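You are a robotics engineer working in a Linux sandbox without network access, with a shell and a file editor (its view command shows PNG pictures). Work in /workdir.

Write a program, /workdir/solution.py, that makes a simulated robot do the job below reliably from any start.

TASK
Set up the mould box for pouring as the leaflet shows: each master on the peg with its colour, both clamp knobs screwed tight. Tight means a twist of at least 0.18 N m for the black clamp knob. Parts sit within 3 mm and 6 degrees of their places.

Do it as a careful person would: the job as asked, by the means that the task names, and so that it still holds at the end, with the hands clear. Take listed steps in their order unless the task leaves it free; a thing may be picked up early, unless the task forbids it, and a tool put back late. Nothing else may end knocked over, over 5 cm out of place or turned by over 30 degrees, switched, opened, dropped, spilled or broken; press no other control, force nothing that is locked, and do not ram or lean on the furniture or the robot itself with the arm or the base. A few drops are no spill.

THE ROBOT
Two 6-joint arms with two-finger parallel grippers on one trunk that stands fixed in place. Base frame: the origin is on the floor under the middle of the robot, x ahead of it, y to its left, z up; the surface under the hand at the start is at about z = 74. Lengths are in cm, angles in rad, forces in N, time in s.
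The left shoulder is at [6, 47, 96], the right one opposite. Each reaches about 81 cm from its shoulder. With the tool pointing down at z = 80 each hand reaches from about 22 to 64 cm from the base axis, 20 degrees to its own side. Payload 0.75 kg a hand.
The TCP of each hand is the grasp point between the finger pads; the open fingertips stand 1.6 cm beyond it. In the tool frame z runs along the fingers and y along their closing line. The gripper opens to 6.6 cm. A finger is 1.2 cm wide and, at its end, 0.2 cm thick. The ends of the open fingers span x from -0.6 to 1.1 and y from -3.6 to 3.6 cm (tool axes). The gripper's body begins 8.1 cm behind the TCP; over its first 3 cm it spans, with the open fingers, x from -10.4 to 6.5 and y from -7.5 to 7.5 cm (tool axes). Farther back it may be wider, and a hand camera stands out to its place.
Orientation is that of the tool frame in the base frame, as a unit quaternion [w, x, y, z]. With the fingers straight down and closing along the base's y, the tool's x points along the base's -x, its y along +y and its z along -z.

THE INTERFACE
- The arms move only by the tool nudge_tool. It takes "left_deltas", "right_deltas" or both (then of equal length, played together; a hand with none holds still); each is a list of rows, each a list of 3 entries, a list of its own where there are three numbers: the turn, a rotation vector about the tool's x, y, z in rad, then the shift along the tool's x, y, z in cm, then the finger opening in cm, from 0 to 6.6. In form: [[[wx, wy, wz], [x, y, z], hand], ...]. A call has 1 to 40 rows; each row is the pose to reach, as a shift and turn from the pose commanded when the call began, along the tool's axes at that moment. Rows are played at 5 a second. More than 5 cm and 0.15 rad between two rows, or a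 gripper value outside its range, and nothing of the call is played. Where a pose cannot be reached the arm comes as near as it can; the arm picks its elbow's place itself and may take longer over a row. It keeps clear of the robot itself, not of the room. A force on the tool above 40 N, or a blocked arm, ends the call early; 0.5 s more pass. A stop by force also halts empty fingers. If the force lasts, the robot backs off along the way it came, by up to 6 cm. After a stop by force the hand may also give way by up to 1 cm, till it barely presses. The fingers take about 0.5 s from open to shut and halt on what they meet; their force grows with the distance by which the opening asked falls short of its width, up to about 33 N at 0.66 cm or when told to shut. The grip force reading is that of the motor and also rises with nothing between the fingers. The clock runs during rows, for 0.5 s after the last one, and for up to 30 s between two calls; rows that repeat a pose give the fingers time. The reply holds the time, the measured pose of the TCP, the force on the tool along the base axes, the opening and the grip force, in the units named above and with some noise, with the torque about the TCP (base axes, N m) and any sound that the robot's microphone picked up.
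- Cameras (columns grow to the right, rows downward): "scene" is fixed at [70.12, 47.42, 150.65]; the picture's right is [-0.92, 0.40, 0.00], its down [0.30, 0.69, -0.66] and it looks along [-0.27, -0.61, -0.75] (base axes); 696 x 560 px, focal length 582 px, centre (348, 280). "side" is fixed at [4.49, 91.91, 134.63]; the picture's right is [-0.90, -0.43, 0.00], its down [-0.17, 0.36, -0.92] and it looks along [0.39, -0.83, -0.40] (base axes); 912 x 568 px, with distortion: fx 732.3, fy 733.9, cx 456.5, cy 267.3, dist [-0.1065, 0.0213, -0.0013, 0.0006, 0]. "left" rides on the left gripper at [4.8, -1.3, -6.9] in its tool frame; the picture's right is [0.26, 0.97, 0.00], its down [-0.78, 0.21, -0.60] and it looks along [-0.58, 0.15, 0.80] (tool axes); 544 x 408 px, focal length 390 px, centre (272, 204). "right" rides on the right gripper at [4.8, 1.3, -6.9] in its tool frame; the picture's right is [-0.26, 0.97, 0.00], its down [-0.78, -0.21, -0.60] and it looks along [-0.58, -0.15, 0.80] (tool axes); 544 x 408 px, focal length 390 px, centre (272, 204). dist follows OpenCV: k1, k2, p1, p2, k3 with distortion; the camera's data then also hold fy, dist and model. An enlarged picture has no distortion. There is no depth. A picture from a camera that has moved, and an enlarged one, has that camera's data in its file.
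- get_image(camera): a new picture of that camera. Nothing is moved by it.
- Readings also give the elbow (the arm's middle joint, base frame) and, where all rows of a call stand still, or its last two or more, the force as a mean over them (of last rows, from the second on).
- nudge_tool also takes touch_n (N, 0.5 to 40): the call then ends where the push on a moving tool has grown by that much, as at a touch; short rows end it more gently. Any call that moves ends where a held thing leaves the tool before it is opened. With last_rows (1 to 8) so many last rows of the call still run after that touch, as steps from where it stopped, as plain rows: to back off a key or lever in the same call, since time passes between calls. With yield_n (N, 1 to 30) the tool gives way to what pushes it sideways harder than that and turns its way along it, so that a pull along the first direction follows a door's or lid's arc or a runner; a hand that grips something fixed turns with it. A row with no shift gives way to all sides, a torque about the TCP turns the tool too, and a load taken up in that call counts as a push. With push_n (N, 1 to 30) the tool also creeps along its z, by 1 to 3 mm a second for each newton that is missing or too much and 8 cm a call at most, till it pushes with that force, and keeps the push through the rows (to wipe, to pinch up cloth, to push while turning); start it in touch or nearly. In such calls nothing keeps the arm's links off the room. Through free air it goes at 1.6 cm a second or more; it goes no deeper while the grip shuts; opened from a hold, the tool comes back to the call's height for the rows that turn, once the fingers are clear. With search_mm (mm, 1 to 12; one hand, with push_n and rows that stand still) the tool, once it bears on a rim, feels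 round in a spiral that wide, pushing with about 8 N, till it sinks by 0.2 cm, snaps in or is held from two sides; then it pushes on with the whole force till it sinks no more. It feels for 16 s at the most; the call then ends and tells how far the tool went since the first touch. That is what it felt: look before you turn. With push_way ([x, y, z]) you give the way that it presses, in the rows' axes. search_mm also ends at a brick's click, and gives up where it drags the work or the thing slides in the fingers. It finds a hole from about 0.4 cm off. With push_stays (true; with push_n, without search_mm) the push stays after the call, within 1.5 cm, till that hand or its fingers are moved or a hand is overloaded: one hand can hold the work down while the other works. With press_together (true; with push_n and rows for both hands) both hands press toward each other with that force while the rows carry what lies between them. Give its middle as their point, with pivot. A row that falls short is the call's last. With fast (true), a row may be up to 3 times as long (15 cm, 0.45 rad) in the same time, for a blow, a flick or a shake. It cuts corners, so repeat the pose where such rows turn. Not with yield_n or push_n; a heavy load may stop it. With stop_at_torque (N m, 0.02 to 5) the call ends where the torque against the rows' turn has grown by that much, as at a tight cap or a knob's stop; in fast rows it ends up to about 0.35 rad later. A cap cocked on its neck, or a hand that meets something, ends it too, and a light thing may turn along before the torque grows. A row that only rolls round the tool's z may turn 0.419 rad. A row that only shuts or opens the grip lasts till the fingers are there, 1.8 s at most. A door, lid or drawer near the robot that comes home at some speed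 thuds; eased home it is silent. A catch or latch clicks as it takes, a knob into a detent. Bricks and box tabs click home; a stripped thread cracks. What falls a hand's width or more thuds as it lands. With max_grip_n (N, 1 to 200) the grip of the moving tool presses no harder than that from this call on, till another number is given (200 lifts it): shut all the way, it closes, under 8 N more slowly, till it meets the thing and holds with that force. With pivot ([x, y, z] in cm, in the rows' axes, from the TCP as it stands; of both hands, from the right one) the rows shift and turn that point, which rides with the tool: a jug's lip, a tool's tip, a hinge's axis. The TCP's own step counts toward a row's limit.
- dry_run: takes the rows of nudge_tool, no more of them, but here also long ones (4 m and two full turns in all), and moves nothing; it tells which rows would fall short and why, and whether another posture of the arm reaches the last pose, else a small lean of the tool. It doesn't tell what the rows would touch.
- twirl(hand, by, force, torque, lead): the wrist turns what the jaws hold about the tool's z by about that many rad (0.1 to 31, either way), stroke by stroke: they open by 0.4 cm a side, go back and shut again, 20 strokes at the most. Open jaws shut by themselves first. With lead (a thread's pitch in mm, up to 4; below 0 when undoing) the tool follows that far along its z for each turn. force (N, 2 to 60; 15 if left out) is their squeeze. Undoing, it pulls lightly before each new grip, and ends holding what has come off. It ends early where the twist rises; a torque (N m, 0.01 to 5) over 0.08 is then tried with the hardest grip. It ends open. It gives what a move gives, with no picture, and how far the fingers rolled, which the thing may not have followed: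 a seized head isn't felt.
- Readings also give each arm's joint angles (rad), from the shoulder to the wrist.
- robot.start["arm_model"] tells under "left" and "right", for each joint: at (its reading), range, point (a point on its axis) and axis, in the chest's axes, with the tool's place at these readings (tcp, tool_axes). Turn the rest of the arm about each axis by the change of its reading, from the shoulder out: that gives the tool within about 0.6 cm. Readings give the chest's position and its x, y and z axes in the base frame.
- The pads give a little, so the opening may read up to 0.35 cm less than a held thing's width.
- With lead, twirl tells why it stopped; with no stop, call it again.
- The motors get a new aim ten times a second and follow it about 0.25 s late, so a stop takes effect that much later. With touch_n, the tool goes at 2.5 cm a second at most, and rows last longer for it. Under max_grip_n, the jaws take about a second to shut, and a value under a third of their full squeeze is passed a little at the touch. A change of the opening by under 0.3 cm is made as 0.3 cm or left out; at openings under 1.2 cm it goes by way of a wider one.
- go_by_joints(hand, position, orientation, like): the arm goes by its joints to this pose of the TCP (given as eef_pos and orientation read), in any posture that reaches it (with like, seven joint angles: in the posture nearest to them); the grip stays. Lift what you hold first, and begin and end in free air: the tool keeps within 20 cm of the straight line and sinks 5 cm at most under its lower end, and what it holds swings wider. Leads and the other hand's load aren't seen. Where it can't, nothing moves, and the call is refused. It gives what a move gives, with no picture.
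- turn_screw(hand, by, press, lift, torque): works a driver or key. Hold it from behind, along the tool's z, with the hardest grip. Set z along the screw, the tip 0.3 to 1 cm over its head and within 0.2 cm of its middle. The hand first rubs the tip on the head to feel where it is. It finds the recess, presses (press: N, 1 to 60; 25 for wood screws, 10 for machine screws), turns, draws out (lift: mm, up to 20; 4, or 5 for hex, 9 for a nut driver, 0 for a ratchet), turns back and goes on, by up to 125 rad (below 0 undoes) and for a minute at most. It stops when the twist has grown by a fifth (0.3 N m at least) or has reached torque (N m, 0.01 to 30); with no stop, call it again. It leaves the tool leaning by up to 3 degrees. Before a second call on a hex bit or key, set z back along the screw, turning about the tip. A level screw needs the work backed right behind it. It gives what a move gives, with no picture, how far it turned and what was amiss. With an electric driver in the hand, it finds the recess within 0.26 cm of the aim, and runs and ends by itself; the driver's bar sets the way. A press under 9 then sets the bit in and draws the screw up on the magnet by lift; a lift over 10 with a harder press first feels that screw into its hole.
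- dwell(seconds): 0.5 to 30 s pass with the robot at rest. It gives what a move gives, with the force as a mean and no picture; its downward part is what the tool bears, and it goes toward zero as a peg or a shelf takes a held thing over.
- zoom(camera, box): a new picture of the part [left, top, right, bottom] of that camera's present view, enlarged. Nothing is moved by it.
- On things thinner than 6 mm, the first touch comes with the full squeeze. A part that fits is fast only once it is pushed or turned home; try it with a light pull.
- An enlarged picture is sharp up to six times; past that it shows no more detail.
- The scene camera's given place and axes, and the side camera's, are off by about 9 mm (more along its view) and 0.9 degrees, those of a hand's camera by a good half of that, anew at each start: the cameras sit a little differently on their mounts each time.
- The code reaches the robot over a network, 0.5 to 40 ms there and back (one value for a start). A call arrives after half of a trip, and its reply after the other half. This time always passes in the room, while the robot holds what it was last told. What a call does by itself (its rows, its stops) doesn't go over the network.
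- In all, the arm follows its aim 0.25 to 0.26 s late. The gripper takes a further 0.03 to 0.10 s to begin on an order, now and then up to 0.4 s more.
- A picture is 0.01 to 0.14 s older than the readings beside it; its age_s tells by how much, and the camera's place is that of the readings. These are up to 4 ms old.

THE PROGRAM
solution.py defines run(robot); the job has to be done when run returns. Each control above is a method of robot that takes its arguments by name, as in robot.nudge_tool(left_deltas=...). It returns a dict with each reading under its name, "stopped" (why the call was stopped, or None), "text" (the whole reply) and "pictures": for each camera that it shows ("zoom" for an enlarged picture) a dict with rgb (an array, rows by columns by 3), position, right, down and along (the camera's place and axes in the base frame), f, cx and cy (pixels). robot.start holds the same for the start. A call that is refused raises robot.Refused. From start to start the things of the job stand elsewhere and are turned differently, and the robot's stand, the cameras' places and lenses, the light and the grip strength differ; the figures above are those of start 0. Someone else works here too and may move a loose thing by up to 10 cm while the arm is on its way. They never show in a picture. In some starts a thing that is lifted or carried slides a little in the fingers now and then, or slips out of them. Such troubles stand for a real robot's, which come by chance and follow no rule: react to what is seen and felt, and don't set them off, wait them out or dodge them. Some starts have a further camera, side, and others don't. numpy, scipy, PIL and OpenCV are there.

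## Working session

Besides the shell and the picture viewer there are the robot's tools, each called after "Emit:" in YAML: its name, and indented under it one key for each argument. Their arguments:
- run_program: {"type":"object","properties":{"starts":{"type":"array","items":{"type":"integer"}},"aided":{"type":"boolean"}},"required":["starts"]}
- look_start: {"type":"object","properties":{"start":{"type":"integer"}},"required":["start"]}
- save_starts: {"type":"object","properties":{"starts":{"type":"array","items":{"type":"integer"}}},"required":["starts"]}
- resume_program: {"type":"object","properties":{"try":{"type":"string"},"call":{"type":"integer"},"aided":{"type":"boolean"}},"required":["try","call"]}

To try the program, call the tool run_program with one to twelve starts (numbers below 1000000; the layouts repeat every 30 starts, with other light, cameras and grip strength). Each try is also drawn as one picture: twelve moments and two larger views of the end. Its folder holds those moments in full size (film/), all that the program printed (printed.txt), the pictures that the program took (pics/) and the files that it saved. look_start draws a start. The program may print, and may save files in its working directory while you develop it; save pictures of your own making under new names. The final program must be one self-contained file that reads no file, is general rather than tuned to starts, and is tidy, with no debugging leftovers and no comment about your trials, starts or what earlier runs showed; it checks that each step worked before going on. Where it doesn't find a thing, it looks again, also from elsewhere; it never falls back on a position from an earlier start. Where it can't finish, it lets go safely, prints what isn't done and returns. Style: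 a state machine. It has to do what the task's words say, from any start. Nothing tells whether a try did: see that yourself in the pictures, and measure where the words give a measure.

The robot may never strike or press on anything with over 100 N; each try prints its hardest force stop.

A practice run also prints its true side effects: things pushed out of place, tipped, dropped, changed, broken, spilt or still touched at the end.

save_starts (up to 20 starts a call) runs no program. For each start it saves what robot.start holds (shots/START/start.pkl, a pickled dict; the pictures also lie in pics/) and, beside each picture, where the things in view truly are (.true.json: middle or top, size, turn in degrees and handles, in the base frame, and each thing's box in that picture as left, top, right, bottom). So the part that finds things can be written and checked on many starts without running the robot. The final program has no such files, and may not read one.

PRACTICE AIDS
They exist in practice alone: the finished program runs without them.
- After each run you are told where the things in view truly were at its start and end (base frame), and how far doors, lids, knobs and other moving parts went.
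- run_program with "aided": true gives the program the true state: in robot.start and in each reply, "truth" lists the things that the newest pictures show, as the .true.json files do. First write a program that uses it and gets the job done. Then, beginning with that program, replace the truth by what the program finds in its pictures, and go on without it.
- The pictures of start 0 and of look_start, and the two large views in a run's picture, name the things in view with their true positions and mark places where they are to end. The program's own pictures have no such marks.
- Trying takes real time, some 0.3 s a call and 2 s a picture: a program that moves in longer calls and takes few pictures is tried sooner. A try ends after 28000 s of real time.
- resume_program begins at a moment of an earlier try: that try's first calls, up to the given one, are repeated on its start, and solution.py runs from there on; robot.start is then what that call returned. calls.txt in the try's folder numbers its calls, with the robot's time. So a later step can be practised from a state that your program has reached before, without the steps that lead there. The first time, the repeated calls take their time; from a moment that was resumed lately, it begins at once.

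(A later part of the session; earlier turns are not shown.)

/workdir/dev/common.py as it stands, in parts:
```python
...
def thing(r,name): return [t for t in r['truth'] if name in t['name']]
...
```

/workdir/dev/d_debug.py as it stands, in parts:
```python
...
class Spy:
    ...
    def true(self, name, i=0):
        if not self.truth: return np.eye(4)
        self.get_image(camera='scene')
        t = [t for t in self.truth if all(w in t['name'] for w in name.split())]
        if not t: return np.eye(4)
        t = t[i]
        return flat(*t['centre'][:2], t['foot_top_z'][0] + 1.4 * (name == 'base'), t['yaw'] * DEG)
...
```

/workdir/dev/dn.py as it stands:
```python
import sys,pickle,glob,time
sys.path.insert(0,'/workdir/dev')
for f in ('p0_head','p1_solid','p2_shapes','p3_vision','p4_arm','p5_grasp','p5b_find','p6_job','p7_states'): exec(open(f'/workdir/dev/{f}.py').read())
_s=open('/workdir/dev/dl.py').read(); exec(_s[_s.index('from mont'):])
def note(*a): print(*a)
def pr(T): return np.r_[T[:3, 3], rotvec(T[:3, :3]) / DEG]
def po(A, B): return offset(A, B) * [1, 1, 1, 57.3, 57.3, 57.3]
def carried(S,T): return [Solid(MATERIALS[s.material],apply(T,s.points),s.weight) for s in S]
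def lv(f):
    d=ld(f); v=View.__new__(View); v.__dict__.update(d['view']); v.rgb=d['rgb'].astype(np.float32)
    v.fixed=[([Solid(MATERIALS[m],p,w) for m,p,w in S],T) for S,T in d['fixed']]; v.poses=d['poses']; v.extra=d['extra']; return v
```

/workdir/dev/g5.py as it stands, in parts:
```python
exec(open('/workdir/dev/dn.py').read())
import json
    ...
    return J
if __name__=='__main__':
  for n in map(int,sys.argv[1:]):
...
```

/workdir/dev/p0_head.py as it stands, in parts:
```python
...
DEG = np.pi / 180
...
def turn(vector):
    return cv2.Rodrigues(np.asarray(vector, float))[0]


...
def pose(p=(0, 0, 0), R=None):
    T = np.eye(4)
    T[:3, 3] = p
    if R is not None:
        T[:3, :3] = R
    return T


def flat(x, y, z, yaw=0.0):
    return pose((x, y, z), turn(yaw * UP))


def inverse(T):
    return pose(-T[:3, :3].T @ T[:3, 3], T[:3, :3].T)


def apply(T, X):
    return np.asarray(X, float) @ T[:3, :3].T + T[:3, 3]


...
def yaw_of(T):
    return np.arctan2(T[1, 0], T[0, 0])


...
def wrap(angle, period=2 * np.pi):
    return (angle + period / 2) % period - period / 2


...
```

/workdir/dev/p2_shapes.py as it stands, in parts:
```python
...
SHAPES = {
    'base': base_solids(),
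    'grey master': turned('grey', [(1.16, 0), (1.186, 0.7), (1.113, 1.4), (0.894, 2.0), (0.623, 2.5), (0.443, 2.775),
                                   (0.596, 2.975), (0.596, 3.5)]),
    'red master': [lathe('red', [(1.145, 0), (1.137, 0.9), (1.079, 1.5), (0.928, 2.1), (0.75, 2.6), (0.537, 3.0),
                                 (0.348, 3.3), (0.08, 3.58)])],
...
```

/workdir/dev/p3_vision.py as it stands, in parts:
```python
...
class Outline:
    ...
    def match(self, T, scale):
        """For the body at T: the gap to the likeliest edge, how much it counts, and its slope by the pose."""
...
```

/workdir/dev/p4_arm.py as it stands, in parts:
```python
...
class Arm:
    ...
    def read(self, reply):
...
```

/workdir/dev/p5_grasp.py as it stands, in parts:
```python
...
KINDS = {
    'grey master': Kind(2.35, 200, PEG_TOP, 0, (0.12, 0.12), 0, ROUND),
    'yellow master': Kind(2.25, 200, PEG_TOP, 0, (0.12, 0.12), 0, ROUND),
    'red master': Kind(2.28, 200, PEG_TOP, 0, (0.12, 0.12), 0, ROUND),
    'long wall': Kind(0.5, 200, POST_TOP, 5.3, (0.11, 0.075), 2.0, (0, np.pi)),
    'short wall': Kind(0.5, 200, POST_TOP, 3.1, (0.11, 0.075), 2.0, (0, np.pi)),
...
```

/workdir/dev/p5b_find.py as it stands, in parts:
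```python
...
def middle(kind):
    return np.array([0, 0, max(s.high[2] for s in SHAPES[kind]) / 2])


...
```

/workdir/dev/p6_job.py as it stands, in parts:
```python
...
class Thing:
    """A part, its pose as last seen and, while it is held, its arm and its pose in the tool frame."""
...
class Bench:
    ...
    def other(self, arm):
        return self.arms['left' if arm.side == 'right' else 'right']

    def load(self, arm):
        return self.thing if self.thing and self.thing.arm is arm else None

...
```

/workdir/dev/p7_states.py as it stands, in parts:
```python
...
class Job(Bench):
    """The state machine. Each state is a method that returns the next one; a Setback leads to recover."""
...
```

```bash
cd /workdir; cat dev/p7_states.py
```

```text
# ---------------------------------------------------------------- the job

TRAY_PULL = 3.2            # how far the walls' tray may be drawn nearer
KNOB_GAPE = 5.2            # the opening at which the fingers roll round a knob
THREAD = 38.0              # how far a knob turns from the thread's start to the cross
TIGHT, FIRM = 0.18, 0.37   # N m: the twist asked for, and the reading aimed at, which has the wrist's friction in it


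class Job(Bench):
    """The state machine. Each state is a method that returns the next one; a Setback leads to recover."""

    def __init__(self, robot):
        super().__init__(robot)
        self.calibrated = False
        self.hint = None
        self.states = self.setbacks = 0
        self.worker = None
        self.tray_drawn = False
        self.troubles = Setback, robot.Refused, np.linalg.LinAlgError

    def advance(self, state):
        """Runs one state and returns the next. A step that takes too many states or setbacks is given up."""
        self.states += 1
        if self.states > 100 or self.setbacks > 9:
            return self.give_up()
        try:
            return state()
        except self.troubles as trouble:
            note('SETBACK', trouble)  #D
            print('Setback:', trouble)
            return self.recover

    def prepare(self):
        """Finds where each camera sits on its hand."""
        for arm in self.arms.values():
            for x, y in ((33, 36), (32, 26), (27, 20)):
                self.travel(arm, tool((x, y * arm.sign, 94)))
                if arm.find_mount():
                    break
        return self.find_base

    def find_base(self):
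        spots = SPOTS if self.base is None else [self.base[:2, 3], *sorted(SPOTS, key=lambda s: norm(s - self.base[:2, 3]))]
        for spot in spots:
            view = self.overlook(spot)
            fit = view and (self.base is not None and self.fit_base(view) or search_base(view, self.assembly(), spot, [PLATFORM]))
            if fit:
                show('base', view, [(BASE, fit.T)])  #D
                self.base, self.base_known = level(fit.T, PLATE), True
                return self.bring_base
        raise Setback('the base is not to be seen')

    def bring_base(self):
        """Draws the box by a post, a wall or its cross to where the arms reach the places of the coming steps."""
        if self.misfit(self.base) < 0:
            return self.resume
        planned = self.base
        arm, grasp, width, way = self.plan_drag()
        note('drag', arm.side, pr(self.base)[[0, 1, 5]], self.misfit(self.base), 'tip', apply(grasp, TIP), grasp[2, 2], 'by', way)  #D
        self.park(self.other(arm))
        self.travel(arm, arm.within(back(planned @ grasp, 12)))
        self.learn(arm, anew=True)
        if norm(offset(self.base, planned)[:3]) > 3:
            return self.bring_base
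        T = self.base @ grasp
        arm.move(back(T, 3.5), opening=width + 1.4)
        arm.move(T, speed=1.5)
        arm.grip(0, max_grip_n=200)
        note('handle width', arm.width, po(arm.T, T))  #D
        if abs(arm.width + 0.05 - width) > 0.4:
            raise Setback('missed the grip on the box')
        try:
            arm.drag(shifted(T, way))
        finally:
            self.base = level(arm.T @ inverse(grasp), PLATE)
        arm.grip(width + 1.4)
        arm.move(back(arm.T, 3), speed=1.5)
        self.travel(arm, arm.within(arm.aimed(self.base[:3, 3], tool(yaw=-arm.sign * 0.7), 30)))
        self.learn(arm, anew=True)
        if norm(offset(self.base, planned)[:2]) < 0.3 * norm(way):
            raise Setback('the box does not follow')
        return self.bring_base

    def resume(self):
        """Takes the job up where it stands."""
        if not self.calibrated:
            return self.calibrate
        if self.thing and self.thing.arm:
            return self.carry
        return self.revisit if self.thing and self.thing.placed else self.survey

    def calibrate(self):
        """Looks at the base from several sides with each hand, which tells the errors of the joints' readings."""
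        self.calibration.forget_base()
        for arm in self.arms.values():
            self.park(self.other(arm))
            for yaw, distance, pitch, x, y in ((0, 26, 0, 0, 3), (1.57, 24, -0.35, -2, 0), (2.15, 28, 0.55, 0, 0)):
                point = self.base[:3, 3] + [x, y * arm.sign, 0]
                self.travel(arm, arm.within(arm.aimed(point, tool(yaw=-arm.sign * yaw, pitch=pitch), distance)))
                self.learn(arm)
        note('zero', [a.zero / DEG for a in self.arms.values()], pr(self.base), pr(ROBOT.true('base')))  #D
        self.calibrated, self.setbacks = True, 0
        return self.survey

    def survey(self):
        """Looks over the table, from the likeliest spot outward, till each part that is still to be fitted is found."""
        spots = TRAY_SPOTS if self.hint is None else [self.hint]
        spots = spots + sorted(SPOTS, key=lambda s: norm(s - (self.base[:2, 3] if self.hint is None else self.hint)))
        for spot in spots:
            view = self.overlook(spot) if self.missing() else None
            for kind in self.missing() if view else ():
                radius = 0.8 * KINDS[kind].half + 1.5
                for point in seeds(view, MATERIALS[SHAPES[kind][0].material], radius, self.around()):
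                    fit = kind in self.missing() and search(view, kind, point, radius, self.around())
                    rival = fit and kind in LOOK_ALIKE and search(view, LOOK_ALIKE[kind], fit.T[:3, 3], radius, self.around())
                    if fit and not (rival and rival.support > fit.support):
                        self.loose.append(Thing(kind, fit.T))
                        note('FOUND', kind, pr(fit.T), 'true', ROBOT.nearest(kind, fit.T))  #D
            if view: show('survey', view, [t.body for t in self.loose[::-1]])  #D
        self.hint = None
        return self.next_step

    def next_step(self):
        self.thing = None
        self.step = next((k for k in range(len(STEPS)) if k not in self.done), None)
        if self.step is None:
            return self.finish
        if self.misfit(self.base) > 0:
            return self.bring_base
        things = [t for t in self.loose if t.kind == STEPS[self.step][0]]
        if not things:
            self.loose = []
            raise Setback(f'the {STEPS[self.step][0]} is not to be seen')
        self.thing = min(things, key=lambda t: t.T[0, 3])
        return self.pick

    def forget(self, thing):
        """Forgets a part's place, which the next survey will look at first."""
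        self.hint, self.thing = thing.body[1][:2, 3], None
        self.loose.remove(thing)

    def take_hold(self, thing, arm, grasp, leaning):
        """Looks at a part on the way down to it, and grips it; tells whether it was still where the plan has it."""
        planned = thing.T
        T = planned @ leaning @ grasp
        top = max(apply(planned, s.points)[:, 2].max() for s in SHAPES[thing.kind])
        clear = (top + 0.9 - apply(T, TIP)[2]) / -T[2, 2]
        note('plan', thing.kind, arm.side, 'tip', apply(grasp, TIP), 'way', grasp[:3, 2], 'lean', pr(leaning)[3], arm.chain.stretch(T))  #D
        self.make_room(arm, T)
        self.travel(arm, arm.within(arm.aimed(apply(planned, middle(thing.kind)), T, 22)), KINDS[thing.kind].width + 3)
        for close in (False, True):
            if close:
                arm.move(arm.within(back(thing.T @ leaning @ grasp, clear)))
            if not self.see(arm, thing):
                self.forget(thing)
                return False
        if norm(offset(thing.T, planned) * [1, 1, 1, 5, 5, 5]) > 1.5:
            return False
        T = thing.T @ leaning @ grasp
        self.missed.append(T)
        arm.move(back(T, clear), opening=gape(thing.kind, leaning))
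        arm.move(T, speed=1.2)
        arm.settle(T, 0.3, 1)
        arm.grip(0, max_grip_n=KINDS[thing.kind].grip)
        note('at grasp', po(arm.T, T), 'width', arm.width)  #D
        if not fits_grip(thing.kind, arm.width):
            raise Setback(f'missed the {thing.kind}')
        self.missed.pop()
        return True

    def pick(self):
        thing = self.thing
        plan = self.plan(thing)
        if plan is None and 'wall' in thing.kind and not self.tray_drawn:
            return self.draw_tray
        plan = plan or self.plan(thing, leans=(10, 13, 16))
        if plan is None:
            self.forget(thing)
            raise Setback(f'no grasp on the {thing.kind}')
        arm, grasp, leaning = plan
        _, self.seat, self.rise = min(self.seats(arm, thing.kind, grasp), key=lambda s: s[0])
        if not self.take_hold(thing, *plan):
            return self.survey
        thing.taken_from, self.worker = arm.T, arm
        thing.arm, thing.held = arm, inverse(arm.T) @ thing.T @ leaning
        thing.held[1, 3] = 0
        arm.move(shifted(arm.T, 2.4 * UP), speed=0.8)
        arm.move(arm.within(shifted(arm.T, 3.7 * UP)), speed=1.5)
        if not self.holds():
            raise Setback(f'lost the {thing.kind}')
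        if not KINDS[thing.kind].half:
            view = arm.look()
            fit = Fit(view, *thing.body, spread_of(thing.kind, thing.body[1], 0.2, 0.2, 0.008, 0.1))
            note('in hand', arm.width, fit.support, fit.count, po(fit.T, thing.body[1])); show('held', view, [(SHAPES[thing.kind], fit.T)])  #D
            if fit.support > 0.6:
                thing.held = inverse(arm.T) @ fit.T
        return self.carry

    def draw_tray(self):
        """Draws the walls' tray a little nearer by another wall that stands in it, to bring a far wall in reach."""
        far = self.thing
        walls = [t for t in self.loose if 'wall' in t.kind and t is not far and norm(offset(t.T, far.T)[:3]) < 16]
        walls.sort(key=lambda t: abs(offset(t.T, far.T)[:3] @ far.T[:3, 0]))
        wall, plan = next(((t, plan) for t in walls if (plan := self.plan(t, leans=(0, 4)))), (None, None))
        if plan is None:
            self.tray_drawn = True
            return self.pick
        if not self.take_hold(wall, *plan):
            return self.survey
        arm, start, across = plan[0], plan[0].T, wall.T[:3, 1]
        self.tray_drawn = True
        arm.drag(shifted(start, -TRAY_PULL * np.sign(across[0]) * across))
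        for thing in (far, *walls):
            thing.T = shifted(thing.T, offset(arm.T, start)[:3] * [1, 1, 0])
        arm.grip(2.4)
        arm.move(arm.within(back(arm.T, 3.5)), speed=1.5)
        return self.pick

    def carry(self):
        """Takes the held part to over its seat, with the other hand's camera watching."""
        thing, kind, arm = self.thing, KINDS[self.thing.kind], self.thing.arm
        if self.misfit(self.base) > 1:
            return self.bring_base
        grasp = inverse(thing.held)
        _, self.seat, self.rise = min(self.seats(arm, thing.kind, grasp), key=lambda s: s[0], default=(0, self.seat, self.rise))
        note('seat', pr(self.seat), self.rise)  #D
        entering = self.base @ shifted(self.seat, kind.entry * UP)
        self.watch(arm, (SHAPES[thing.kind], entering), grasp, 30 + 2 * (self.setbacks % 4))
        self.travel(arm, self.raised(arm, self.goal(kind.entry + 1.5)))
        view = self.other(arm).look()
        view.fixed += [hand(arm.T, arm.width)]
        seen = self.see_base(view, [thing.body]).T
        if norm(offset(seen, self.base) * [1, 1, 0, 0, 0, 10]) > 1.5:
            self.base = level(seen, PLATE)
            return self.carry
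        return self.insert

    def insert(self):
        """Lines the part up just over its guide and lowers it lightly; lifts and aims again where it bears on a rim."""
        thing, kind, arm = self.thing, KINDS[self.thing.kind], self.thing.arm
        for attempt in range(4):
            arm.move(self.goal(kind.entry + 1.5), speed=1.5)
            self.measure_held()
            spin = 2.4 * (attempt + 4 * self.setbacks)
            aside = np.multiply(kind.play, [np.cos(spin), np.sin(spin)]) * 0.7 * (attempt > 1)
            for _ in range(3):
                arm.move(self.goal(kind.entry + 0.5, aside), speed=1.0)
                if 0.25 < self.progress()[2, 3] - kind.entry < 0.9:
                    break
            arm.trim(thing.held, self.goal(kind.entry, aside) @ thing.held, kind.play, kind.half)
            before = self.progress()
            arm.lower(before[2, 3] - kind.entry + 0.75, 4)
            if self.progress()[2, 3] > kind.entry - 0.55 and arm.bearing < 4.5:
                note('  again', pr(self.progress()), arm.reply[arm.side + '_force'])  #D
                arm.lower(0.5, 2)
            note('PECK', thing.kind, attempt, aside, pr(before), '->', pr(self.progress()), arm.reply[arm.side + '_force'])  #D
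            self.measure_held()
            if self.heights().max() < kind.entry - 0.35 and norm(self.progress()[:2, 3]) < 0.5:
                return self.seat_part
        raise Setback(f'the {thing.kind} does not go in')

    def measure_held(self):
        thing = self.thing
        if not (self.holds() and self.measure(thing.arm)):
            raise Setback(f'the {thing.kind} is not to be seen in the hand')
        note('SEEN', pr(self.progress()), 'depth', KINDS[thing.kind].entry - self.heights(), 'true', ROBOT.miss(thing.kind, self.seat))  #D

    def seat_part(self):
        """Lets the part down to its seat and lets go of it."""
        thing, arm = self.thing, self.worker
        if thing.kind != 'knob':
            arm.move(self.goal(self.rise), speed=0.6)
        note('home', pr(self.progress()), arm.reply[arm.side + '_force'])  #D
        arm.slacken()
        thing.arm, thing.T, thing.placed = None, self.base @ self.seat, True
        if thing.kind == 'knob':
            return self.screw
        arm.grip(arm.width + 0.8)
        arm.move(shifted(arm.T, 5 * UP), speed=1.5)
        return self.check

    def check(self):
        """Looks whether the part sits in its place; if not, it is taken up again."""
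        thing = self.thing
        if not self.measure(self.worker):
            if self.setbacks >= 2:
                self.forget(thing)
            raise Setback(f'the {thing.kind} is not to be seen in its place')
        note('CHECK', thing.kind, pr(self.progress()), self.heights(), 'true', ROBOT.miss(thing.kind, self.seat))  #D
        if self.heights().max() > (0.55 if KINDS[thing.kind].half else 0.4) or norm(self.progress()[:2, 3]) > 0.6:
            thing.placed = False
            raise Setback(f'the {thing.kind} is not home')
        return self.tick_off

    def tick_off(self):
        self.loose.remove(self.thing)
        self.done.add(self.step)
        self.states = self.setbacks = 0
        return self.next_step

    def screw(self):
        """Runs the knob down stroke by stroke, with a light grip, till the twist rises at the thread's end."""
        thing, arm = self.thing, self.worker
        if thing.turned > 4 * THREAD:
            raise Setback('the knob does not come tight')
        for _ in range(9):
            self.take_knob(-2.85, 11)
            start, count = arm.rolled, int((2.85 - arm.rolled) / 0.13)
            turns = [pose(TIP) @ flat(0, 0, 0, 0.13 * k) @ pose(-TIP) for k in range(1, count + 1)]
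            arm.move(*(arm.T @ T for T in turns), speed=4, stop_at_torque=0.1)
            thing.turned += max(arm.rolled - start, 2)
            self.rep('turned')  #D
            if arm.stopped and thing.turned > THREAD / 2:
                break
        return self.tighten

    def rep(self, tag):  #D
        arm = self.worker; k = inverse(arm.T) @ self.base @ self.seat; m = ROBOT.miss('knob', self.seat)  #D
        note(tag, 'rod', k[:3, 3], 'w', arm.width, 'twist', arm.twist, 'roll', arm.rolled, 'turned', self.thing.turned, 'true', None if m is None else m[[2, 5]], pr(ROBOT.true('base'))[[0, 1, 5]])  #D

    def take_knob(self, rolled, force):
        """Lets go of the knob, rolls the hand to this angle and grips again, centred on the rod."""
        arm = self.worker
        arm.grip(KNOB_GAPE)
        arm.roll(rolled - arm.rolled)
        rise = 0.6 * max(1 - self.thing.turned / THREAD, 0)
        self.thing.T = self.base @ shifted(self.seat, rise * UP)
        self.sight(arm)
        if self.misfit(self.base) > 0.6:
            raise Setback('the box has drifted')
        arm.settle(tool(apply(self.base @ self.seat, (0.55 + 0.7 * rise) * UP), yaw_of(arm.T) + np.pi), 0.15, 3)
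        arm.grip(0, max_grip_n=force)
        if arm.width < 1.5:
            self.forget(self.thing)
            raise Setback('the knob is not on its rod')
        if abs(arm.width - 2.75) > 0.3:
            raise Setback('a bad grip on the knob')

    def tighten(self):
        """Turns the knob home with the hardest grip, and tries it again from fresh grips."""
        arm, peaks = self.worker, []
        while len(peaks) < 3 or (min(peaks[-2:]) < FIRM and len(peaks) < 6):
            self.take_knob(-1.2 + 0.35 * (len(peaks) % 3), 200)
            peaks.append(self.wring())
            self.rep(f'wrung {peaks[-1]:.2f}')  #D
            if peaks[-1] < TIGHT:
                return self.screw
        if np.median(peaks[-3:]) < TIGHT + 0.08:
            raise Setback('the fingers slip on the knob')
        arm.grip(KNOB_GAPE)
        arm.move(shifted(arm.T, 4 * UP), speed=1.5)
        return self.tick_off

    def wring(self):
        """Turns in small steps till the twist is firm or the fingers have passed a lobe; returns the highest twist."""
        arm, start, peak = self.worker, self.worker.rolled, 0.0
        trace = []  #D
        for _ in range(45):
            arm.roll(np.clip((FIRM + 0.08 - arm.twist) / 7, 0.018, 0.05))
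            trace.append(round(100 * arm.twist))  #D
            peak = max(peak, arm.twist)
            if peak > FIRM or arm.rolled - start > (1.1 if peak > TIGHT - 0.05 else 0.4):
                break
        note('trace', *trace)  #D
        arm.slacken()
        return peak

    def revisit(self):
        """Brings both hands back to a part that was let go in its place."""
        thing, arm = self.thing, self.worker
        over = tool(apply(self.base, self.seat[:3, 3] * [1, 1, 0]) + 10.5 * UP, -arm.sign * 0.7)
        self.watch(arm, thing.body, inverse(thing.T) @ over, 30 + 2 * (self.setbacks % 4))
        self.travel(arm, arm.within(over), KNOB_GAPE)
        return self.screw if thing.kind == 'knob' else self.check

    def recover(self):
        """Brings both hands back into free air; a part that has left the fingers is looked for where it was last."""
        thing = self.thing
        self.setbacks += 1
        if thing and thing.arm and not self.holds():
            thing.T, thing.arm = thing.body[1], None
            thing.placed = norm(self.progress()[:2, 3]) < 1
            if not thing.placed:
                self.forget(thing)
        self.withdraw()
        return self.bring_base if self.base_known else self.find_base

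    def withdraw(self):
        """Lifts the hands straight up, opening an empty one a little first, and parks them."""
        for arm in self.arms.values():
            if lowest([hand(arm.T, arm.width)]) < CRUISE - 0.5:
                if not self.load(arm):
                    arm.grip(max(arm.width, 0.6) + 0.8)
                arm.move(self.raised(arm, arm.T), speed=1.5)
        for arm in sorted(self.arms.values(), key=lambda a: -a.sign * a.T[1, 3]):
            self.park(arm)

    def give_up(self):
        """Sets a held part down where it was taken from, and draws the hands back."""
        thing = self.thing
        with contextlib.suppress(*self.troubles):
            if thing and thing.arm:
                arm = thing.arm
                self.make_room(arm, thing.taken_from)
                self.travel(arm, arm.within(shifted(thing.taken_from, 3 * UP)))
                arm.move(shifted(thing.taken_from, 0.2 * UP), speed=0.8)
                thing.arm = None
        with contextlib.suppress(*self.troubles):
            self.withdraw()
        print('Not done:', ', '.join(kind for k, (kind, _) in enumerate(STEPS) if k not in self.done))
        return None

    def finish(self):
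        self.withdraw()
        print('The mould box is set up.')
        return None


def run(robot):
    robot = debug_robot(robot)  #D
    job = Job(robot)
    state = job.prepare
    while state:
        debug_save(state)  #D
        state = job.advance(state)
```

```bash
cd /workdir; cat dev/d_debug.py dn.py dev/ed.py l; ls runs | tail -20; df -h /workdir | tail -1
```

```text
import pickle, time
np.set_printoptions(precision=2, suppress=True, linewidth=220)
CLOCK = [0.0, 0, 0]; LAGS = []
def note(*a):
    with open('log.txt', 'a') as f:
        print(f'{CLOCK[0]:6.1f}', *[round(float(x), 3) if isinstance(x, (float, np.floating)) else x for x in a], file=f)
def show(name, view, bodies=(), extra=None):
    CLOCK[1] += 1
    im = np.clip(view.rgb, 0, 255).astype(np.uint8)[:, :, ::-1].copy()
    bodies = list(bodies)
    for k, (S, T) in enumerate(bodies):
        o = Outline(view, S, T, bodies[:k] + bodies[k + 1:], spacing=6)
        if not len(o.points) or k > 3: continue
        o.search(3); g, m, _ = o.match(T, 1.2)
        for u, gg, mm in zip(o.pixel, g, m):
            cv2.circle(im, tuple(np.round(u * 8).astype(int)), 7, (0, 255, 0) if abs(gg) < 1.5 and mm > .08 else (255, 0, 255), -1, cv2.LINE_AA, 3)
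    f = f'v{CLOCK[1]:03d}_{name.replace(" ", "_")}'
    cv2.imwrite(f + '.jpg', im, [cv2.IMWRITE_JPEG_QUALITY, 90])
    d = {k: v for k, v in view.__dict__.items() if k not in ('rgb', 'fixed', 'logs', 'hidden')}
    pickle.dump(dict(view=d, rgb=view.rgb.astype(np.uint8), poses=[T for S, T in bodies], extra=extra,
                     fixed=[([(s.material, s.points, s.weight) for s in S], T) for S, T in view.fixed]), open(f + '.pkl', 'wb'))
class Spy:
    def __init__(self, robot):
        self.seen = {}; self.robot = robot; self.start = robot.start; self.Refused = robot.Refused; self.truth = robot.start.get('truth'); CLOCK[0] = robot.start.get('time', 0)
    def __getattr__(self, name):
        def call(**k):
            r = getattr(self.robot, name)(**k); CLOCK[2] += 1
            if r.get('time') is not None: CLOCK[0] = r['time']
            if r.get('truth'): self.truth = r['truth']
            if r.get('stopped'): note('STOPPED', name, r['stopped'])
            for line in r.get('text', '').split('\n'):
                if not line.startswith(('left_', 'right_', 'time', 'chest', 'stop', 'stops')) and 'joints allow' not in line and name not in ('zoom', 'get_image') and line.strip(): note('TEXT', line[:400])
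            return r
        return call
    def true(self, name, i=0):
        if not self.truth: return np.eye(4)
        self.get_image(camera='scene')
        t = [t for t in self.truth if all(w in t['name'] for w in name.split())]
        if not t: return np.eye(4)
        t = t[i]
        return flat(*t['centre'][:2], t['foot_top_z'][0] + 1.4 * (name == 'base'), t['yaw'] * DEG)
    def all(self):
        self.get_image(camera='scene'); out = []
        for t in self.truth:
            self.seen[t['name'] + str(sum(u['name'] == t['name'] for u in out))] = t; out.append(t)
        return [(k, flat(*t['centre'][:2], t['foot_top_z'][0], t['yaw'] * DEG)) for t in out for k in KINDS if all(w in t['name'] for w in k.split())]
    def nearest(self, kind, T):
        c = apply(T, middle(kind)); t = min((t for t in self.truth or [] if all(w in t['name'] for w in kind.split())), key=lambda t: norm(t['centre'] - c), default=None)
        return t and (t['centre'] - c, t.get('size'))
    def miss(self, kind, seat):
        if not self.truth: return None
        A = self.all(); t = [t for t in self.truth if 'base' in t['name']]
        if not t: return None
        t = t[0]; S = flat(*t['centre'][:2], PLATE, t['yaw'] * DEG) @ seat
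        return min((pr(inverse(S) @ T) for k, T in A if k == kind), key=lambda d: norm(d[:3]), default=None)
def debug_robot(robot):
    global ROBOT
    ROBOT = Spy(robot); return ROBOT
def debug_save(state):
    note(f'== {state.__name__} call {CLOCK[2]} cpu {time.process_time():.0f} v{CLOCK[1] + 1}')
def pr(T): return np.r_[T[:3, 3], rotvec(T[:3, :3]) / DEG]
def po(A, B): return offset(A, B) * [1, 1, 1, 57.3, 57.3, 57.3]
def sub(f,a,b,n=1):
    f='/workdir/dev/'+f
    s=open(f).read(); assert s.count(a)>=1,(f,a); open(f,'w').write(s.replace(a,b) if n==0 else s.replace(a,b,n))
def between(f,a,b,new):
    f='/workdir/dev/'+f
    s=open(f).read(); i=s.index(a); j=s.index(b,i); open(f,'w').write(s[:i]+new+s[j:])
#!/bin/bash
# l RUN [from-time [to-time]] [grep -v pattern]
cat /workdir/runs/$1*/log.txt | awk -v a=${2:-0} -v b=${3:-99999} '$1>=a && $1<=b' | sed 's/  */ /g;s/\[ /[/g;s/ \]/]/g;s/np.float64//g;s/array//g' | grep -v "${4:-^$}" | cut -c1-${W:-200}
028_start41
028_start51
030_start44
030_start45
030_start46
030_start47
031_start45
032_start45
033_start45
033_start46
033_start60
033_start61
034_start62
034_start63
034_start64
034_start65
034_start66
034_start67
034_start68
034_start69
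/dev/vda        252G  9.5G   72G  12% /cat: dn.py: No such file or directory
```

```bash
cd /workdir; cat dev/dn.py; ls dev/*.py | tr '\n' ' '; ls runs/034_start65 | head -30; ls runs/034_start65 | wc -l; cat dev/st.py; grep -h "SEEN\|CHECK" runs/034_start62/log.txt | head -8
```

```text
import sys,pickle,glob,time
sys.path.insert(0,'/workdir/dev')
for f in ('p0_head','p1_solid','p2_shapes','p3_vision','p4_arm','p5_grasp','p5b_find','p6_job','p7_states'): exec(open(f'/workdir/dev/{f}.py').read())
_s=open('/workdir/dev/dl.py').read(); exec(_s[_s.index('from mont'):])
def note(*a): print(*a)
def pr(T): return np.r_[T[:3, 3], rotvec(T[:3, :3]) / DEG]
def po(A, B): return offset(A, B) * [1, 1, 1, 57.3, 57.3, 57.3]
def carried(S,T): return [Solid(MATERIALS[s.material],apply(T,s.points),s.weight) for s in S]
def lv(f):
    d=ld(f); v=View.__new__(View); v.__dict__.update(d['view']); v.rgb=d['rgb'].astype(np.float32)
    v.fixed=[([Solid(MATERIALS[m],p,w) for m,p,w in S],T) for S,T in d['fixed']]; v.poses=d['poses']; v.extra=d['extra']; return v
dev/common.py dev/d_debug.py dev/dl.py dev/dn.py dev/e1.py dev/ed.py dev/f1.py dev/f10.py dev/f11.py dev/f12.py dev/f13.py dev/f14.py dev/f2.py dev/f3.py dev/f4.py dev/f5.py dev/f6.py dev/f7.py dev/f8.py dev/f9.py dev/g1.py dev/g10.py dev/g2.py dev/g3.py dev/g4.py dev/g5.py dev/g6.py dev/g7.py dev/g8.py dev/g9.py dev/h1.py dev/h2.py dev/h3.py dev/h4.py dev/k1.py dev/k2.py dev/lint.py dev/m1.py dev/m2.py dev/m3.py dev/m4.py dev/meas0.py dev/mont.py dev/p0_head.py dev/p1_solid.py dev/p2_fingers.py dev/p2_shapes.py dev/p3_vision.py dev/p4_arm.py dev/p4_chain.py dev/p5_grasp.py dev/p5b_find.py dev/p6_job.py dev/p7_states.py dev/plot.py dev/shapes2.py dev/shapes_par.py dev/st.py dev/t1.py dev/t10.py dev/t11.py dev/t12.py dev/t13.py dev/t14.py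 dev/t15.py dev/t16.py dev/t2.py dev/t3.py dev/t4.py dev/t5.py dev/t6.py dev/t7.py dev/t8.py dev/t9.py dev/tc.py calls.txt
film
film.png
log.txt
pics
printed.txt
solution.py
v001_base.jpg
v001_base.pkl
v002_base.jpg
v002_base.pkl
v003_base.jpg
v003_base.pkl
v004_base.jpg
v004_base.pkl
v005_base.jpg
v005_base.pkl
v006_base.jpg
v006_base.pkl
v007_base.jpg
v007_base.pkl
v008_base.jpg
v008_base.pkl
v009_base.jpg
v009_base.pkl
v010_base.jpg
v010_base.pkl
v011_base.jpg
v011_base.pkl
v012_base.jpg
915
import glob,re,collections,sys
import numpy as np
S=collections.defaultdict(list); NB=[]
for f in sorted(g for a in sys.argv[1:] for g in glob.glob(f'/workdir/runs/{a}*/log.txt')):
    last=None
    for l in open(f):
        m=re.search(r'PECK (\D+) (\d+) ',l)
        if m: last=(m[1],int(m[2]))
        if ('== seat_part' in l or '== recover' in l) and last: S[last[0]].append(str(last[1])+('' if 'seat' in l else 'x')); last=None
        m=re.search(r'near base (\S+) (\d+) \[(.*?)\]',l)
        if m: NB.append([float(m[1]),int(m[2]),*map(float,m[3].split())])
for k,v in S.items(): print(k,' '.join(v))
NB=np.array(NB); np.set_printoptions(precision=2,suppress=True,linewidth=200)
if len(NB): print(len(NB),NB.mean(0),NB.std(0),np.percentile(np.abs(NB),95,axis=0))
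 206.6 SEEN [ 0.12 -0.03  2.21  0.14 -0.89  0.35] depth [-1.29 -1.29] true [  0.24   0.03   1.9    0.     0.   -90.  ]
 210.0 SEEN [ 0.11 -0.03  0.79 -0.14  0.34  0.04] depth [0.13 0.13] true [  0.1    0.02   0.7    0.     0.   -90.  ]
 211.5 SEEN [ 0.35 -0.06  2.08 -0.18 -0.37  0.06] depth [-1.16 -1.16] true [  0.31  -0.03   2.1    0.     0.   -90.  ]
 214.9 SEEN [ 0.04  0.    0.43 -0.1  -0.64 -0.  ] depth [0.49 0.49] true [  0.02   0.09   0.3    0.     0.   -90.  ]
 221.2 CHECK grey master [-0.02 -0.03  0.05 -0.98 -0.33 -0.  ] [0.05 0.05] true [  0.02   0.09   0.     0.     0.   -90.  ]
 244.7 SEEN [ 0.02 -0.03  2.76 -0.15 -0.93  0.01] depth [-1.84 -1.84] true [ -0.02   0.04   2.5   -0.    -0.   -90.  ]
 250.1 SEEN [-0.   -0.02  0.11  0.45  0.29 -0.15] depth [0.81 0.81] true [ -0.02   0.04   0.    -0.    -0.   -91.  ]
 255.7 CHECK yellow master [ 0.02 -0.04  0.13 -0.   -0.01 -0.  ] [0.13 0.13] true [ -0.01  -0.06   0.    -0.    -0.   -90.  ]
```

```bash
cd /workdir; python3 - <<'E'
import json,glob
f=glob.glob('shots/0/**/*scene*.true.json',recursive=True)[0]
d=json.load(open(f))
for t in (d if isinstance(d,list) else d.get('things',d)): print(str(t)[:330])
E
```

```text
{'name': 'mould box base', 'centre': [50.5, -12.7, 78.4], 'size': [20.6, 13.2, 8.8], 'yaw': -41.0, 'tilt': 0, 'foot_top_z': [74.0, 82.8], 'box': [247, 249, 389, 344]}
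{'name': 'grey nozzle master', 'centre': [48.0, 5.8, 76.1], 'size': [2.4, 2.4, 3.5], 'yaw': -90.0, 'tilt': 0, 'foot_top_z': [74.4, 77.9], 'box': [373, 364, 389, 387]}
{'name': 'red nose master', 'centre': [48.0, 18.2, 76.2], 'size': [2.3, 2.3, 3.6], 'yaw': -90.0, 'tilt': 0, 'foot_top_z': [74.4, 78.0], 'box': [412, 438, 430, 460]}
{'name': 'yellow tank master', 'centre': [48.0, 12.0, 76.2], 'size': [2.3, 2.3, 3.6], 'yaw': -90.0, 'tilt': 0, 'foot_top_z': [74.4, 77.9], 'box': [392, 398, 409, 420]}
{'name': 'long mould wall', 'centre': [66.0, 15.5, 77.0], 'size': [10.9, 0.5, 5.2], 'yaw': -90.0, 'tilt': 0, 'foot_top_z': [74.4, 79.6], 'box': [270, 433, 306, 527]}
{'name': 'short mould wall', 'centre': [55.5, 17.5, 77.0], 'size': [6.5, 0.5, 5.2], 'yaw': -90.0, 'tilt': 0, 'foot_top_z': [74.4, 79.6], 'box': [357, 431, 382, 492]}
{'name': 'long mould wall', 'centre': [61.0, 15.5, 77.0], 'size': [10.9, 0.5, 5.2], 'yaw': -90.0, 'tilt': 0, 'foot_top_z': [74.4, 79.6], 'box': [306, 419, 342, 510]}
{'name': 'short mould wall', 'centre': [55.5, 7.5, 77.0], 'size': [6.5, 0.5, 5.2], 'yaw': -90.0, 'tilt': 0, 'foot_top_z': [74.4, 79.6], 'box': [328, 371, 350, 427]}
{'name': 'green clamp cross', 'centre': [61.7, -43.3, 75.7], 'size': [19.4, 8.8, 0.8], 'yaw': -83.0, 'tilt': 0, 'foot_top_z': [75.3, 76.1], 'box': [183, 169, 233, 234]}
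{'name': 'orange pouring cup', 'centre': [48.0, -38.8, 76.3], 'size': [4.2, 4.2, 3.6], 'yaw': -83.0, 'tilt': 0, 'foot_top_z': [74.5, 78.1], 'box': [269, 178, 292, 199]}
{'name': 'black clamp knob', 'centre': [48.8, -45.6, 75.2], 'size': [2.9, 2.9, 1.6], 'yaw': -83.0, 'tilt': 0, 'foot_top_z': [74.4, 76.0], 'box': [259, 170, 274, 183]}
{'name': 'black clamp knob', 'centre': [49.6, -51.8, 75.2], 'size': [2.9, 2.9, 1.6], 'yaw': -83.0, 'tilt': 0, 'foot_top_z': [74.4, 76.0], 'box': [246, 154, 261, 166]}
{'name': 'cream mould tray', 'centre': [56.0, 12.0, 74.7], 'size': [22.0, 26.0, 1.4], 'yaw': -90.0, 'tilt': 0, 'foot_top_z': [74.0, 75.4], 'box': [238, 345, 468, 549]}
{'name': 'blue t-shirt', 'centre': [53.7, 40.8, 78.6], 'corners': [[40.5, 34.9, 74.2], [64.1, 30.3, 74.4], [62.8, 44.0, 74.1], [46.5, 50.4, 74.6]], 'top_z': 88.3, 'own_corners': [[54.3, 43.5, 78.6], [44.5, 39.6, 74.1], [52.2, 43.3, 74.1], [60.3, 29.2, 74.1]], 'lies_open': 0.12, 'neck': [52.7, 37.7, 74.7], 'box': [440, 532, 549, 
```

```bash
cd /workdir; cat > dev/rp.py <<'E'
# offline replay of measure
import re,sys,os
exec(open('/workdir/dev/dn.py').read())
np.set_printoptions(precision=2,suppress=True,linewidth=220)
def show(*a,**k): pass
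VERB=[0]
def note(*a):
    if VERB[0]: print('     ',*[round(float(x),2) if isinstance(x,(float,np.floating)) else x for x in a])
def nums(s): return np.array([float(x) for x in re.findall(r'-?\d+\.?\d*(?:e-?\d+)?',s)])
def cases(run):
    d=glob.glob(f'/workdir/runs/{run}*')[0]; v=0; out=[]; side=None; seat=None; state=None; fresh=False; cur=None
    for l in open(d+'/log.txt'):
        t,l=l.strip().split(' ',1)
        m=re.match(r'== (\w+) call \d+ cpu \d+ v(\d+)',l)
        if m: state=m[1]; v=int(m[2]); continue
        if l.startswith('plan '): side='left' if ' left ' in l else 'right'; fresh=True
        if l.startswith('seat '): s=nums(l); seat=flat(*s[:3],s[5]*DEG); rise=s[6]
        if l.startswith('base '): vb=v; v+=1
        if l.startswith('measure '):
            cur=dict(run=run,dir=d,t=float(t),vb=vb,v=v,side=side,seat=seat,placed=state=='check',fresh=fresh,truth=None,old=None,kind=re.match(r'measure ([a-z ]+?) \[',l)[1]); v+=2; fresh=False; out.append(cur)
        if (l.startswith('SEEN') or l.startswith('CHECK')) and 'true [' in l:
            cur['truth']=nums(l.split('true')[1]); cur['old']=nums(l[l.index('['):l.index(']')])
    return out
class MArm:
    def __init__(s,side): s.side=side; s.skew=np.zeros(3); s.sign=1 if side=='left' else -1
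    def look(s,*a): return s.view
def bench():
    b=Job.__new__(Job); b.arms={s:MArm(s) for s in ('left','right')}; b.loose=[]; b.thing=None; b.base_known=True; b.setbacks=0; return b
def setup(b,c):
    f=lambda n,name: f"{c['dir']}/v{n:03d}_{name}.pkl"
    far,near=lv(f(c['vb'],'base')),lv(f(c['v'],'near'))
    arm=b.arms[c['side']]; w=b.other(arm); kind,guess,arm.T=near.extra
    arm.view,w.view=near,far; w.T=far.fixed[0][1]
    arm.width=2*np.abs(near.fixed[0][0][0].points[:,1]).min(); far.fixed=far.fixed[:1]
    B=near.poses[1]; b.done=set(range(len(near.poses)-2)); b.step=len(b.done); b.seat=c['seat']; b.worker=arm
    if c['fresh'] or b.thing is None or b.thing.kind!=kind:
        b.thing=Thing(kind,guess); b.thing.held=inverse(arm.T)@guess; b.loose=[b.thing]
    b.thing.arm=None if c['placed'] else arm; b.thing.placed=c['placed']
    b.base=B
    return arm
def err(c,P):
    k=c['kind']; e=apply(P,middle(k))[:2]-c['truth'][:2]
    foot=min(apply(P,s.points)[:,2].min() for s in SHAPES[k])
    return np.r_[e,foot-c['truth'][2],wrap(yaw_of(P)-c['truth'][5]*DEG,np.pi)/DEG if KINDS[k].half else 0]
def oldP(c): return pose(c['old'][:3],turn(c['old'][3:]*DEG))
RUNS=['033_start45','033_start46','033_start60','033_start61']+[f'034_start{k}' for k in range(62,70)]
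if __name__=='__main__':
    E=collections.defaultdict(list)
    for r in RUNS:
        for c in cases(r):
            if c['truth'] is not None: E[c['kind'].replace('grey ','').replace('red ','').replace('yellow ',''),c['placed']].append(err(c,oldP(c)))
    for k,e in E.items():
        e=np.abs(e); print(k,len(e),'med',np.median(e,0),'p90',np.percentile(e,90,axis=0),'max',e.max(0))
E
python3 dev/rp.py
```

```text
('master', False) 88 med [0.04 0.03 0.12 0.  ] p90 [0.1  0.09 0.23 0.  ] max [0.15 0.14 0.41 0.  ]
('master', True) 36 med [0.03 0.03 0.12 0.  ] p90 [0.07 0.09 0.17 0.  ] max [0.15 0.1  0.2  0.  ]
('long wall', False) 166 med [0.07 0.18 0.17 0.28] p90 [0.28 0.32 0.33 0.89] max [40.76  9.55  7.41 43.97]
('long wall', True) 25 med [0.02 0.05 0.05 0.2 ] p90 [0.09 0.22 0.29 0.59] max [40.79  9.46  0.95 45.5 ]
('short wall', False) 93 med [0.06 0.09 0.13 0.44] p90 [0.44 0.28 0.45 1.17] max [ 3.88  4.04  6.05 89.96]
('short wall', True) 21 med [0.06 0.05 0.04 0.36] p90 [0.1  0.16 0.11 0.71] max [0.82 0.85 1.15 4.74]
('cross', False) 27 med [0.05 0.04 0.12 0.16] p90 [0.08 0.09 0.26 0.54] max [0.21 0.11 0.28 0.96]
('cross', True) 10 med [0.02 0.02 0.05 0.17] p90 [0.04 0.08 0.06 0.86] max [0.05 0.09 0.08 0.87]
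('knob', False) 92 med [0.12 0.09 1.54 0.  ] p90 [0.26 0.22 2.39 0.  ] max [0.48 0.4  2.78 0.  ]
('cup', False) 22 med [0.08 0.04 0.12 0.  ] p90 [0.11 0.1  0.42 0.  ] max [0.14 0.12 0.54 0.  ]
('cup', True) 8 med [0.06 0.04 0.06 0.  ] p90 [0.09 0.07 0.09 0.  ] max [0.11 0.07 0.09 0.  ]
```

```bash
cd /workdir; python3 dev/st.py 033 034 | tail -1; cat > dev/r1.py <<'E'
# collect fits for wall/cross measures, starting from pad-plane guess
exec(open('/workdir/dev/rp.py').read().split("if __name__")[0])
out=[]
for r in sys.argv[2:]:
    b=bench()
    for c in cases(r):
        if c['truth'] is None or not KINDS[c['kind']].half or c['placed']: continue
        e=err(c,oldP(c))
        arm=setup(b,c); near,far=arm.view,b.other(arm).view
        H=inverse(arm.T)@near.poses[0]
        print(r[-2:],c['t'],c['v'],c['kind'],c['fresh'],'err',e,'y',round(H[1,3],2),'n',H[:3,1]*57.3, 'yc',round(apply(H,[0,0,4.])[1],2))
E
python3 dev/r1.py x 034_start64 034_start69 | cut -c1-150 | awk 'NR%2==1' | head -70
```

```text
815 [  0.79 346.55  -0.07  -0.04   0.14   0.05   0.13   0.05] [  0.12 121.18   0.17   0.19   0.21   0.34   0.34   0.28] [  0.95 580.     0.35   0.38   0.46   0.67   0.75   0.53]
64 252.4 62 long wall True err [-0.07 -0.04  0.16  0.04] y 0.01 n [  0.09 -57.3    0.12] yc -0.0
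64 293.7 74 long wall True err [ 0.08  0.21 -0.11  0.13] y 0.39 n [ 1.33 57.21 -3.  ] yc 0.16
64 299.3 80 long wall False err [ 0.01  0.19 -0.07 -0.28] y 0.4 n [ 1.04 57.14 -4.15] yc 0.1
64 306.9 86 long wall False err [ 0.01  0.26 -0.04 -1.  ] y 0.43 n [ 1.31 57.11 -4.45] yc 0.11
64 316.5 92 long wall False err [-0.02  0.17 -0.12 -0.79] y 0.46 n [ 1.62 57.08 -4.77] yc 0.11
64 347.5 99 long wall False err [ 0.06  0.07 -0.02 -0.2 ] y 0.21 n [ 0.82 57.26 -1.9 ] yc 0.06
64 400.3 111 long wall True err [-1.3  -0.12 -0.06 -0.04] y 0.05 n [ -0.23 -57.3   -0.43] yc 0.08
64 410.3 117 long wall False err [-0.19 -0.31  0.34  0.31] y 0.45 n [ -1.1  -57.09   4.76] yc 0.11
64 415.6 123 long wall False err [-0.16 -0.23  0.09 -0.12] y 0.45 n [ -1.27 -57.05   5.18] yc 0.08
64 425.3 129 long wall False err [-0.2  -0.33  0.19  0.28] y 0.46 n [ -1.22 -57.06   5.11] yc 0.1
64 454.3 136 long wall False err [-0.29 -0.29  0.45 -0.08] y 0.44 n [ -1.08 -57.09   4.83] yc 0.09
64 459.7 142 long wall False err [-0.27 -0.36  0.08  0.01] y 0.47 n [ -0.98 -57.06   5.2 ] yc 0.1
64 474.0 148 long wall False err [-0.24 -0.25  0.14 -0.08] y 0.46 n [ -1.13 -57.06   5.12] yc 0.1
64 483.7 154 long wall False err [-0.22 -0.3   0.23  0.14] y 0.45 n [ -1.14 -57.07   4.96] yc 0.1
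64 520.0 161 long wall False err [-0.18 -0.1   0.25 -0.1 ] y 0.17 n [ -0.47 -57.26   2.12] yc 0.02
64 527.3 167 long wall False err [-0.23 -0.32  0.31  0.28] y 0.36 n [ -1.07 -57.13   4.23] yc 0.05
64 542.9 173 long wall False err [-0.27 -0.34  0.17  0.02] y 0.48 n [ -0.89 -57.07   5.1 ] yc 0.12
64 559.1 179 long wall False err [-0.14 -0.36  0.32  1.13] y 0.5 n [ -1.24 -57.01   5.63] yc 0.1
64 593.9 186 long wall False err [-0.29 -0.36  0.5   0.33] y 0.45 n [ -1.22 -57.06   5.13] yc 0.08
64 605.7 192 long wall False err [-0.23 -0.34  0.35  0.65] y 0.47 n [ -1.41 -57.05   5.11] yc 0.1
64 619.6 198 long wall False err [-0.23 -0.39  0.18  0.72] y 0.48 n [ -1.13 -57.05   5.22] yc 0.1
64 627.9 204 long wall False err [-0.19 -0.32  0.34  0.14] y 0.45 n [ -1.13 -57.07   4.95] yc 0.09
64 656.3 211 long wall False err [-0.25 -0.3   0.44  0.23] y 0.44 n [ -1.65 -57.06   4.93] yc 0.08
64 668.5 217 long wall False err [-0.19 -0.23  0.27  0.42] y 0.44 n [ -1.54 -57.07   4.85] yc 0.08
64 674.8 223 long wall False err [-0.18 -0.31  0.21  0.04] y 0.47 n [ -1.4  -57.06   5.  ] yc 0.11
64 682.1 229 long wall False err [-0.24 -0.31  0.21  0.66] y 0.45 n [ -1.6  -57.07   4.83] yc 0.09
64 719.1 236 long wall False err [-0.05 -0.1  -0.06 -0.08] y 0.51 n [ -1.42 -57.06   5.  ] yc 0.15
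64 728.4 242 long wall False err [ 0.01 -0.2  -0.12  0.06] y 0.5 n [ -1.39 -57.07   4.99] yc 0.15
64 736.1 248 long wall False err [-0.11 -0.28 -0.18 -0.15] y 0.51 n [ -1.35 -57.06   5.01] yc 0.15
64 741.4 254 long wall False err [-0.   -0.17 -0.11  0.22] y 0.49 n [ -1.33 -57.07   4.95] yc 0.14
64 775.9 261 long wall False err [-0.05 -0.22 -0.   -0.19] y 0.5 n [ -1.35 -57.06   5.03] yc 0.14
64 782.1 267 long wall False err [-0.07 -0.15 -0.04 -0.03] y 0.51 n [ -1.27 -57.06   5.05] yc 0.15
64 788.8 273 long wall False err [-0.04 -0.17 -0.1  -0.59] y 0.5 n [ -1.27 -57.07   5.  ] yc 0.15
64 799.9 279 long wall False err [-0.04 -0.2  -0.06 -0.04] y 0.5 n [ -1.48 -57.07   4.93] yc 0.14
64 827.5 286 long wall False err [-0.06 -0.21 -0.03 -0.16] y 0.5 n [ -1.45 -57.07   4.95] yc 0.15
64 836.5 292 long wall False err [ 0.03 -0.08 -0.12  0.01] y 0.48 n [ -1.5  -57.07   4.88] yc 0.13
64 845.4 298 long wall False err [-0.03 -0.16 -0.16 -0.  ] y 0.51 n [ -1.52 -57.06   4.99] yc 0.15
64 857.9 304 long wall False err [-0.11 -0.12 -0.19 -0.19] y 0.49 n [ -1.44 -57.07   4.96] yc 0.13
69 292.8 77 long wall True err [ 0.04  0.09  0.15 -0.16] y 0.07 n [ 0.2  57.29 -1.26] yc -0.02
69 343.1 91 long wall True err [ 0.   -0.13  0.02 -0.82] y 0.03 n [  0.11 -57.3    0.45] yc 0.0
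69 385.6 103 short wall True err [ 0.07 -0.02  0.1  -0.51] y -0.02 n [ -0.03 -57.3   -0.01] yc -0.02
69 396.2 109 short wall False err [ 0.03  0.01 -0.14  0.02] y 0.01 n [  0.17 -57.3    0.08] yc 0.0
69 428.6 116 short wall False err [-0.21 -0.15  0.45  0.08] y 0.5 n [  0.12 -56.99   5.91] yc 0.09
69 437.3 122 short wall False err [-0.42 -0.31 -0.26 -0.92] y 0.64 n [  0.42 -57.01   5.74] yc 0.24
69 450.6 128 short wall False err [-0.17 -0.13  0.73 -1.02] y 0.5 n [  0.35 -57.     5.87] yc 0.1
69 464.2 134 short wall False err [-0.45 -0.29 -0.24 -0.44] y 0.62 n [  0.56 -57.05   5.36] yc 0.25
69 501.1 141 short wall False err [-0.04  0.01  0.14 -0.57] y 0.01 n [  0.04 -57.3    0.22] yc -0.01
69 511.3 147 short wall False err [ 0.08 -0.03  0.   -0.57] y 0.0 n [  0.19 -57.3    0.15] yc -0.01
69 524.3 153 short wall False err [-0.25 -0.28  0.14  0.31] y 0.5 n [ -0.05 -57.09   4.84] yc 0.16
69 541.2 159 short wall False err [-0.02  0.04 -0.08 -0.48] y 0.03 n [  0.46 -57.3    0.37] yc 0.01
69 575.2 166 short wall False err [-0.25 -0.26 -0.08 -0.86] y 0.62 n [  0.13 -57.06   5.27] yc 0.25
69 587.3 172 short wall False err [-0.3  -0.24 -0.23 -0.84] y 0.63 n [  0.32 -56.98   6.01] yc 0.21
69 596.5 178 short wall False err [-0.22 -0.23 -0.08 -0.29] y 0.64 n [  0.37 -56.98   6.02] yc 0.22
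69 604.2 184 short wall False err [-0.05 -0.12  0.26 -0.77] y 0.57 n [  0.36 -56.97   6.16] yc 0.14
69 636.6 191 short wall False err [-0.4  -0.14 -0.24 -0.46] y 0.52 n [  0.03 -57.11   4.63] yc 0.2
69 671.5 203 short wall True err [ 0.03  0.1   0.03 -0.49] y 0.0 n [  0.25 -57.3    0.07] yc -0.0
69 687.4 209 short wall False err [ 0.08  0.08 -0.    0.11] y -0.01 n [  0.18 -57.3   -0.1 ] yc -0.0
69 724.0 221 cross True err [ 0.03 -0.07  0.01  0.21] y -0.0 n [38.13 42.77 -0.71] yc -0.05
69 736.5 227 cross False err [ 0.07  0.02 -0.24  0.37] y -0.01 n [38.1  42.79 -0.68] yc -0.05
```

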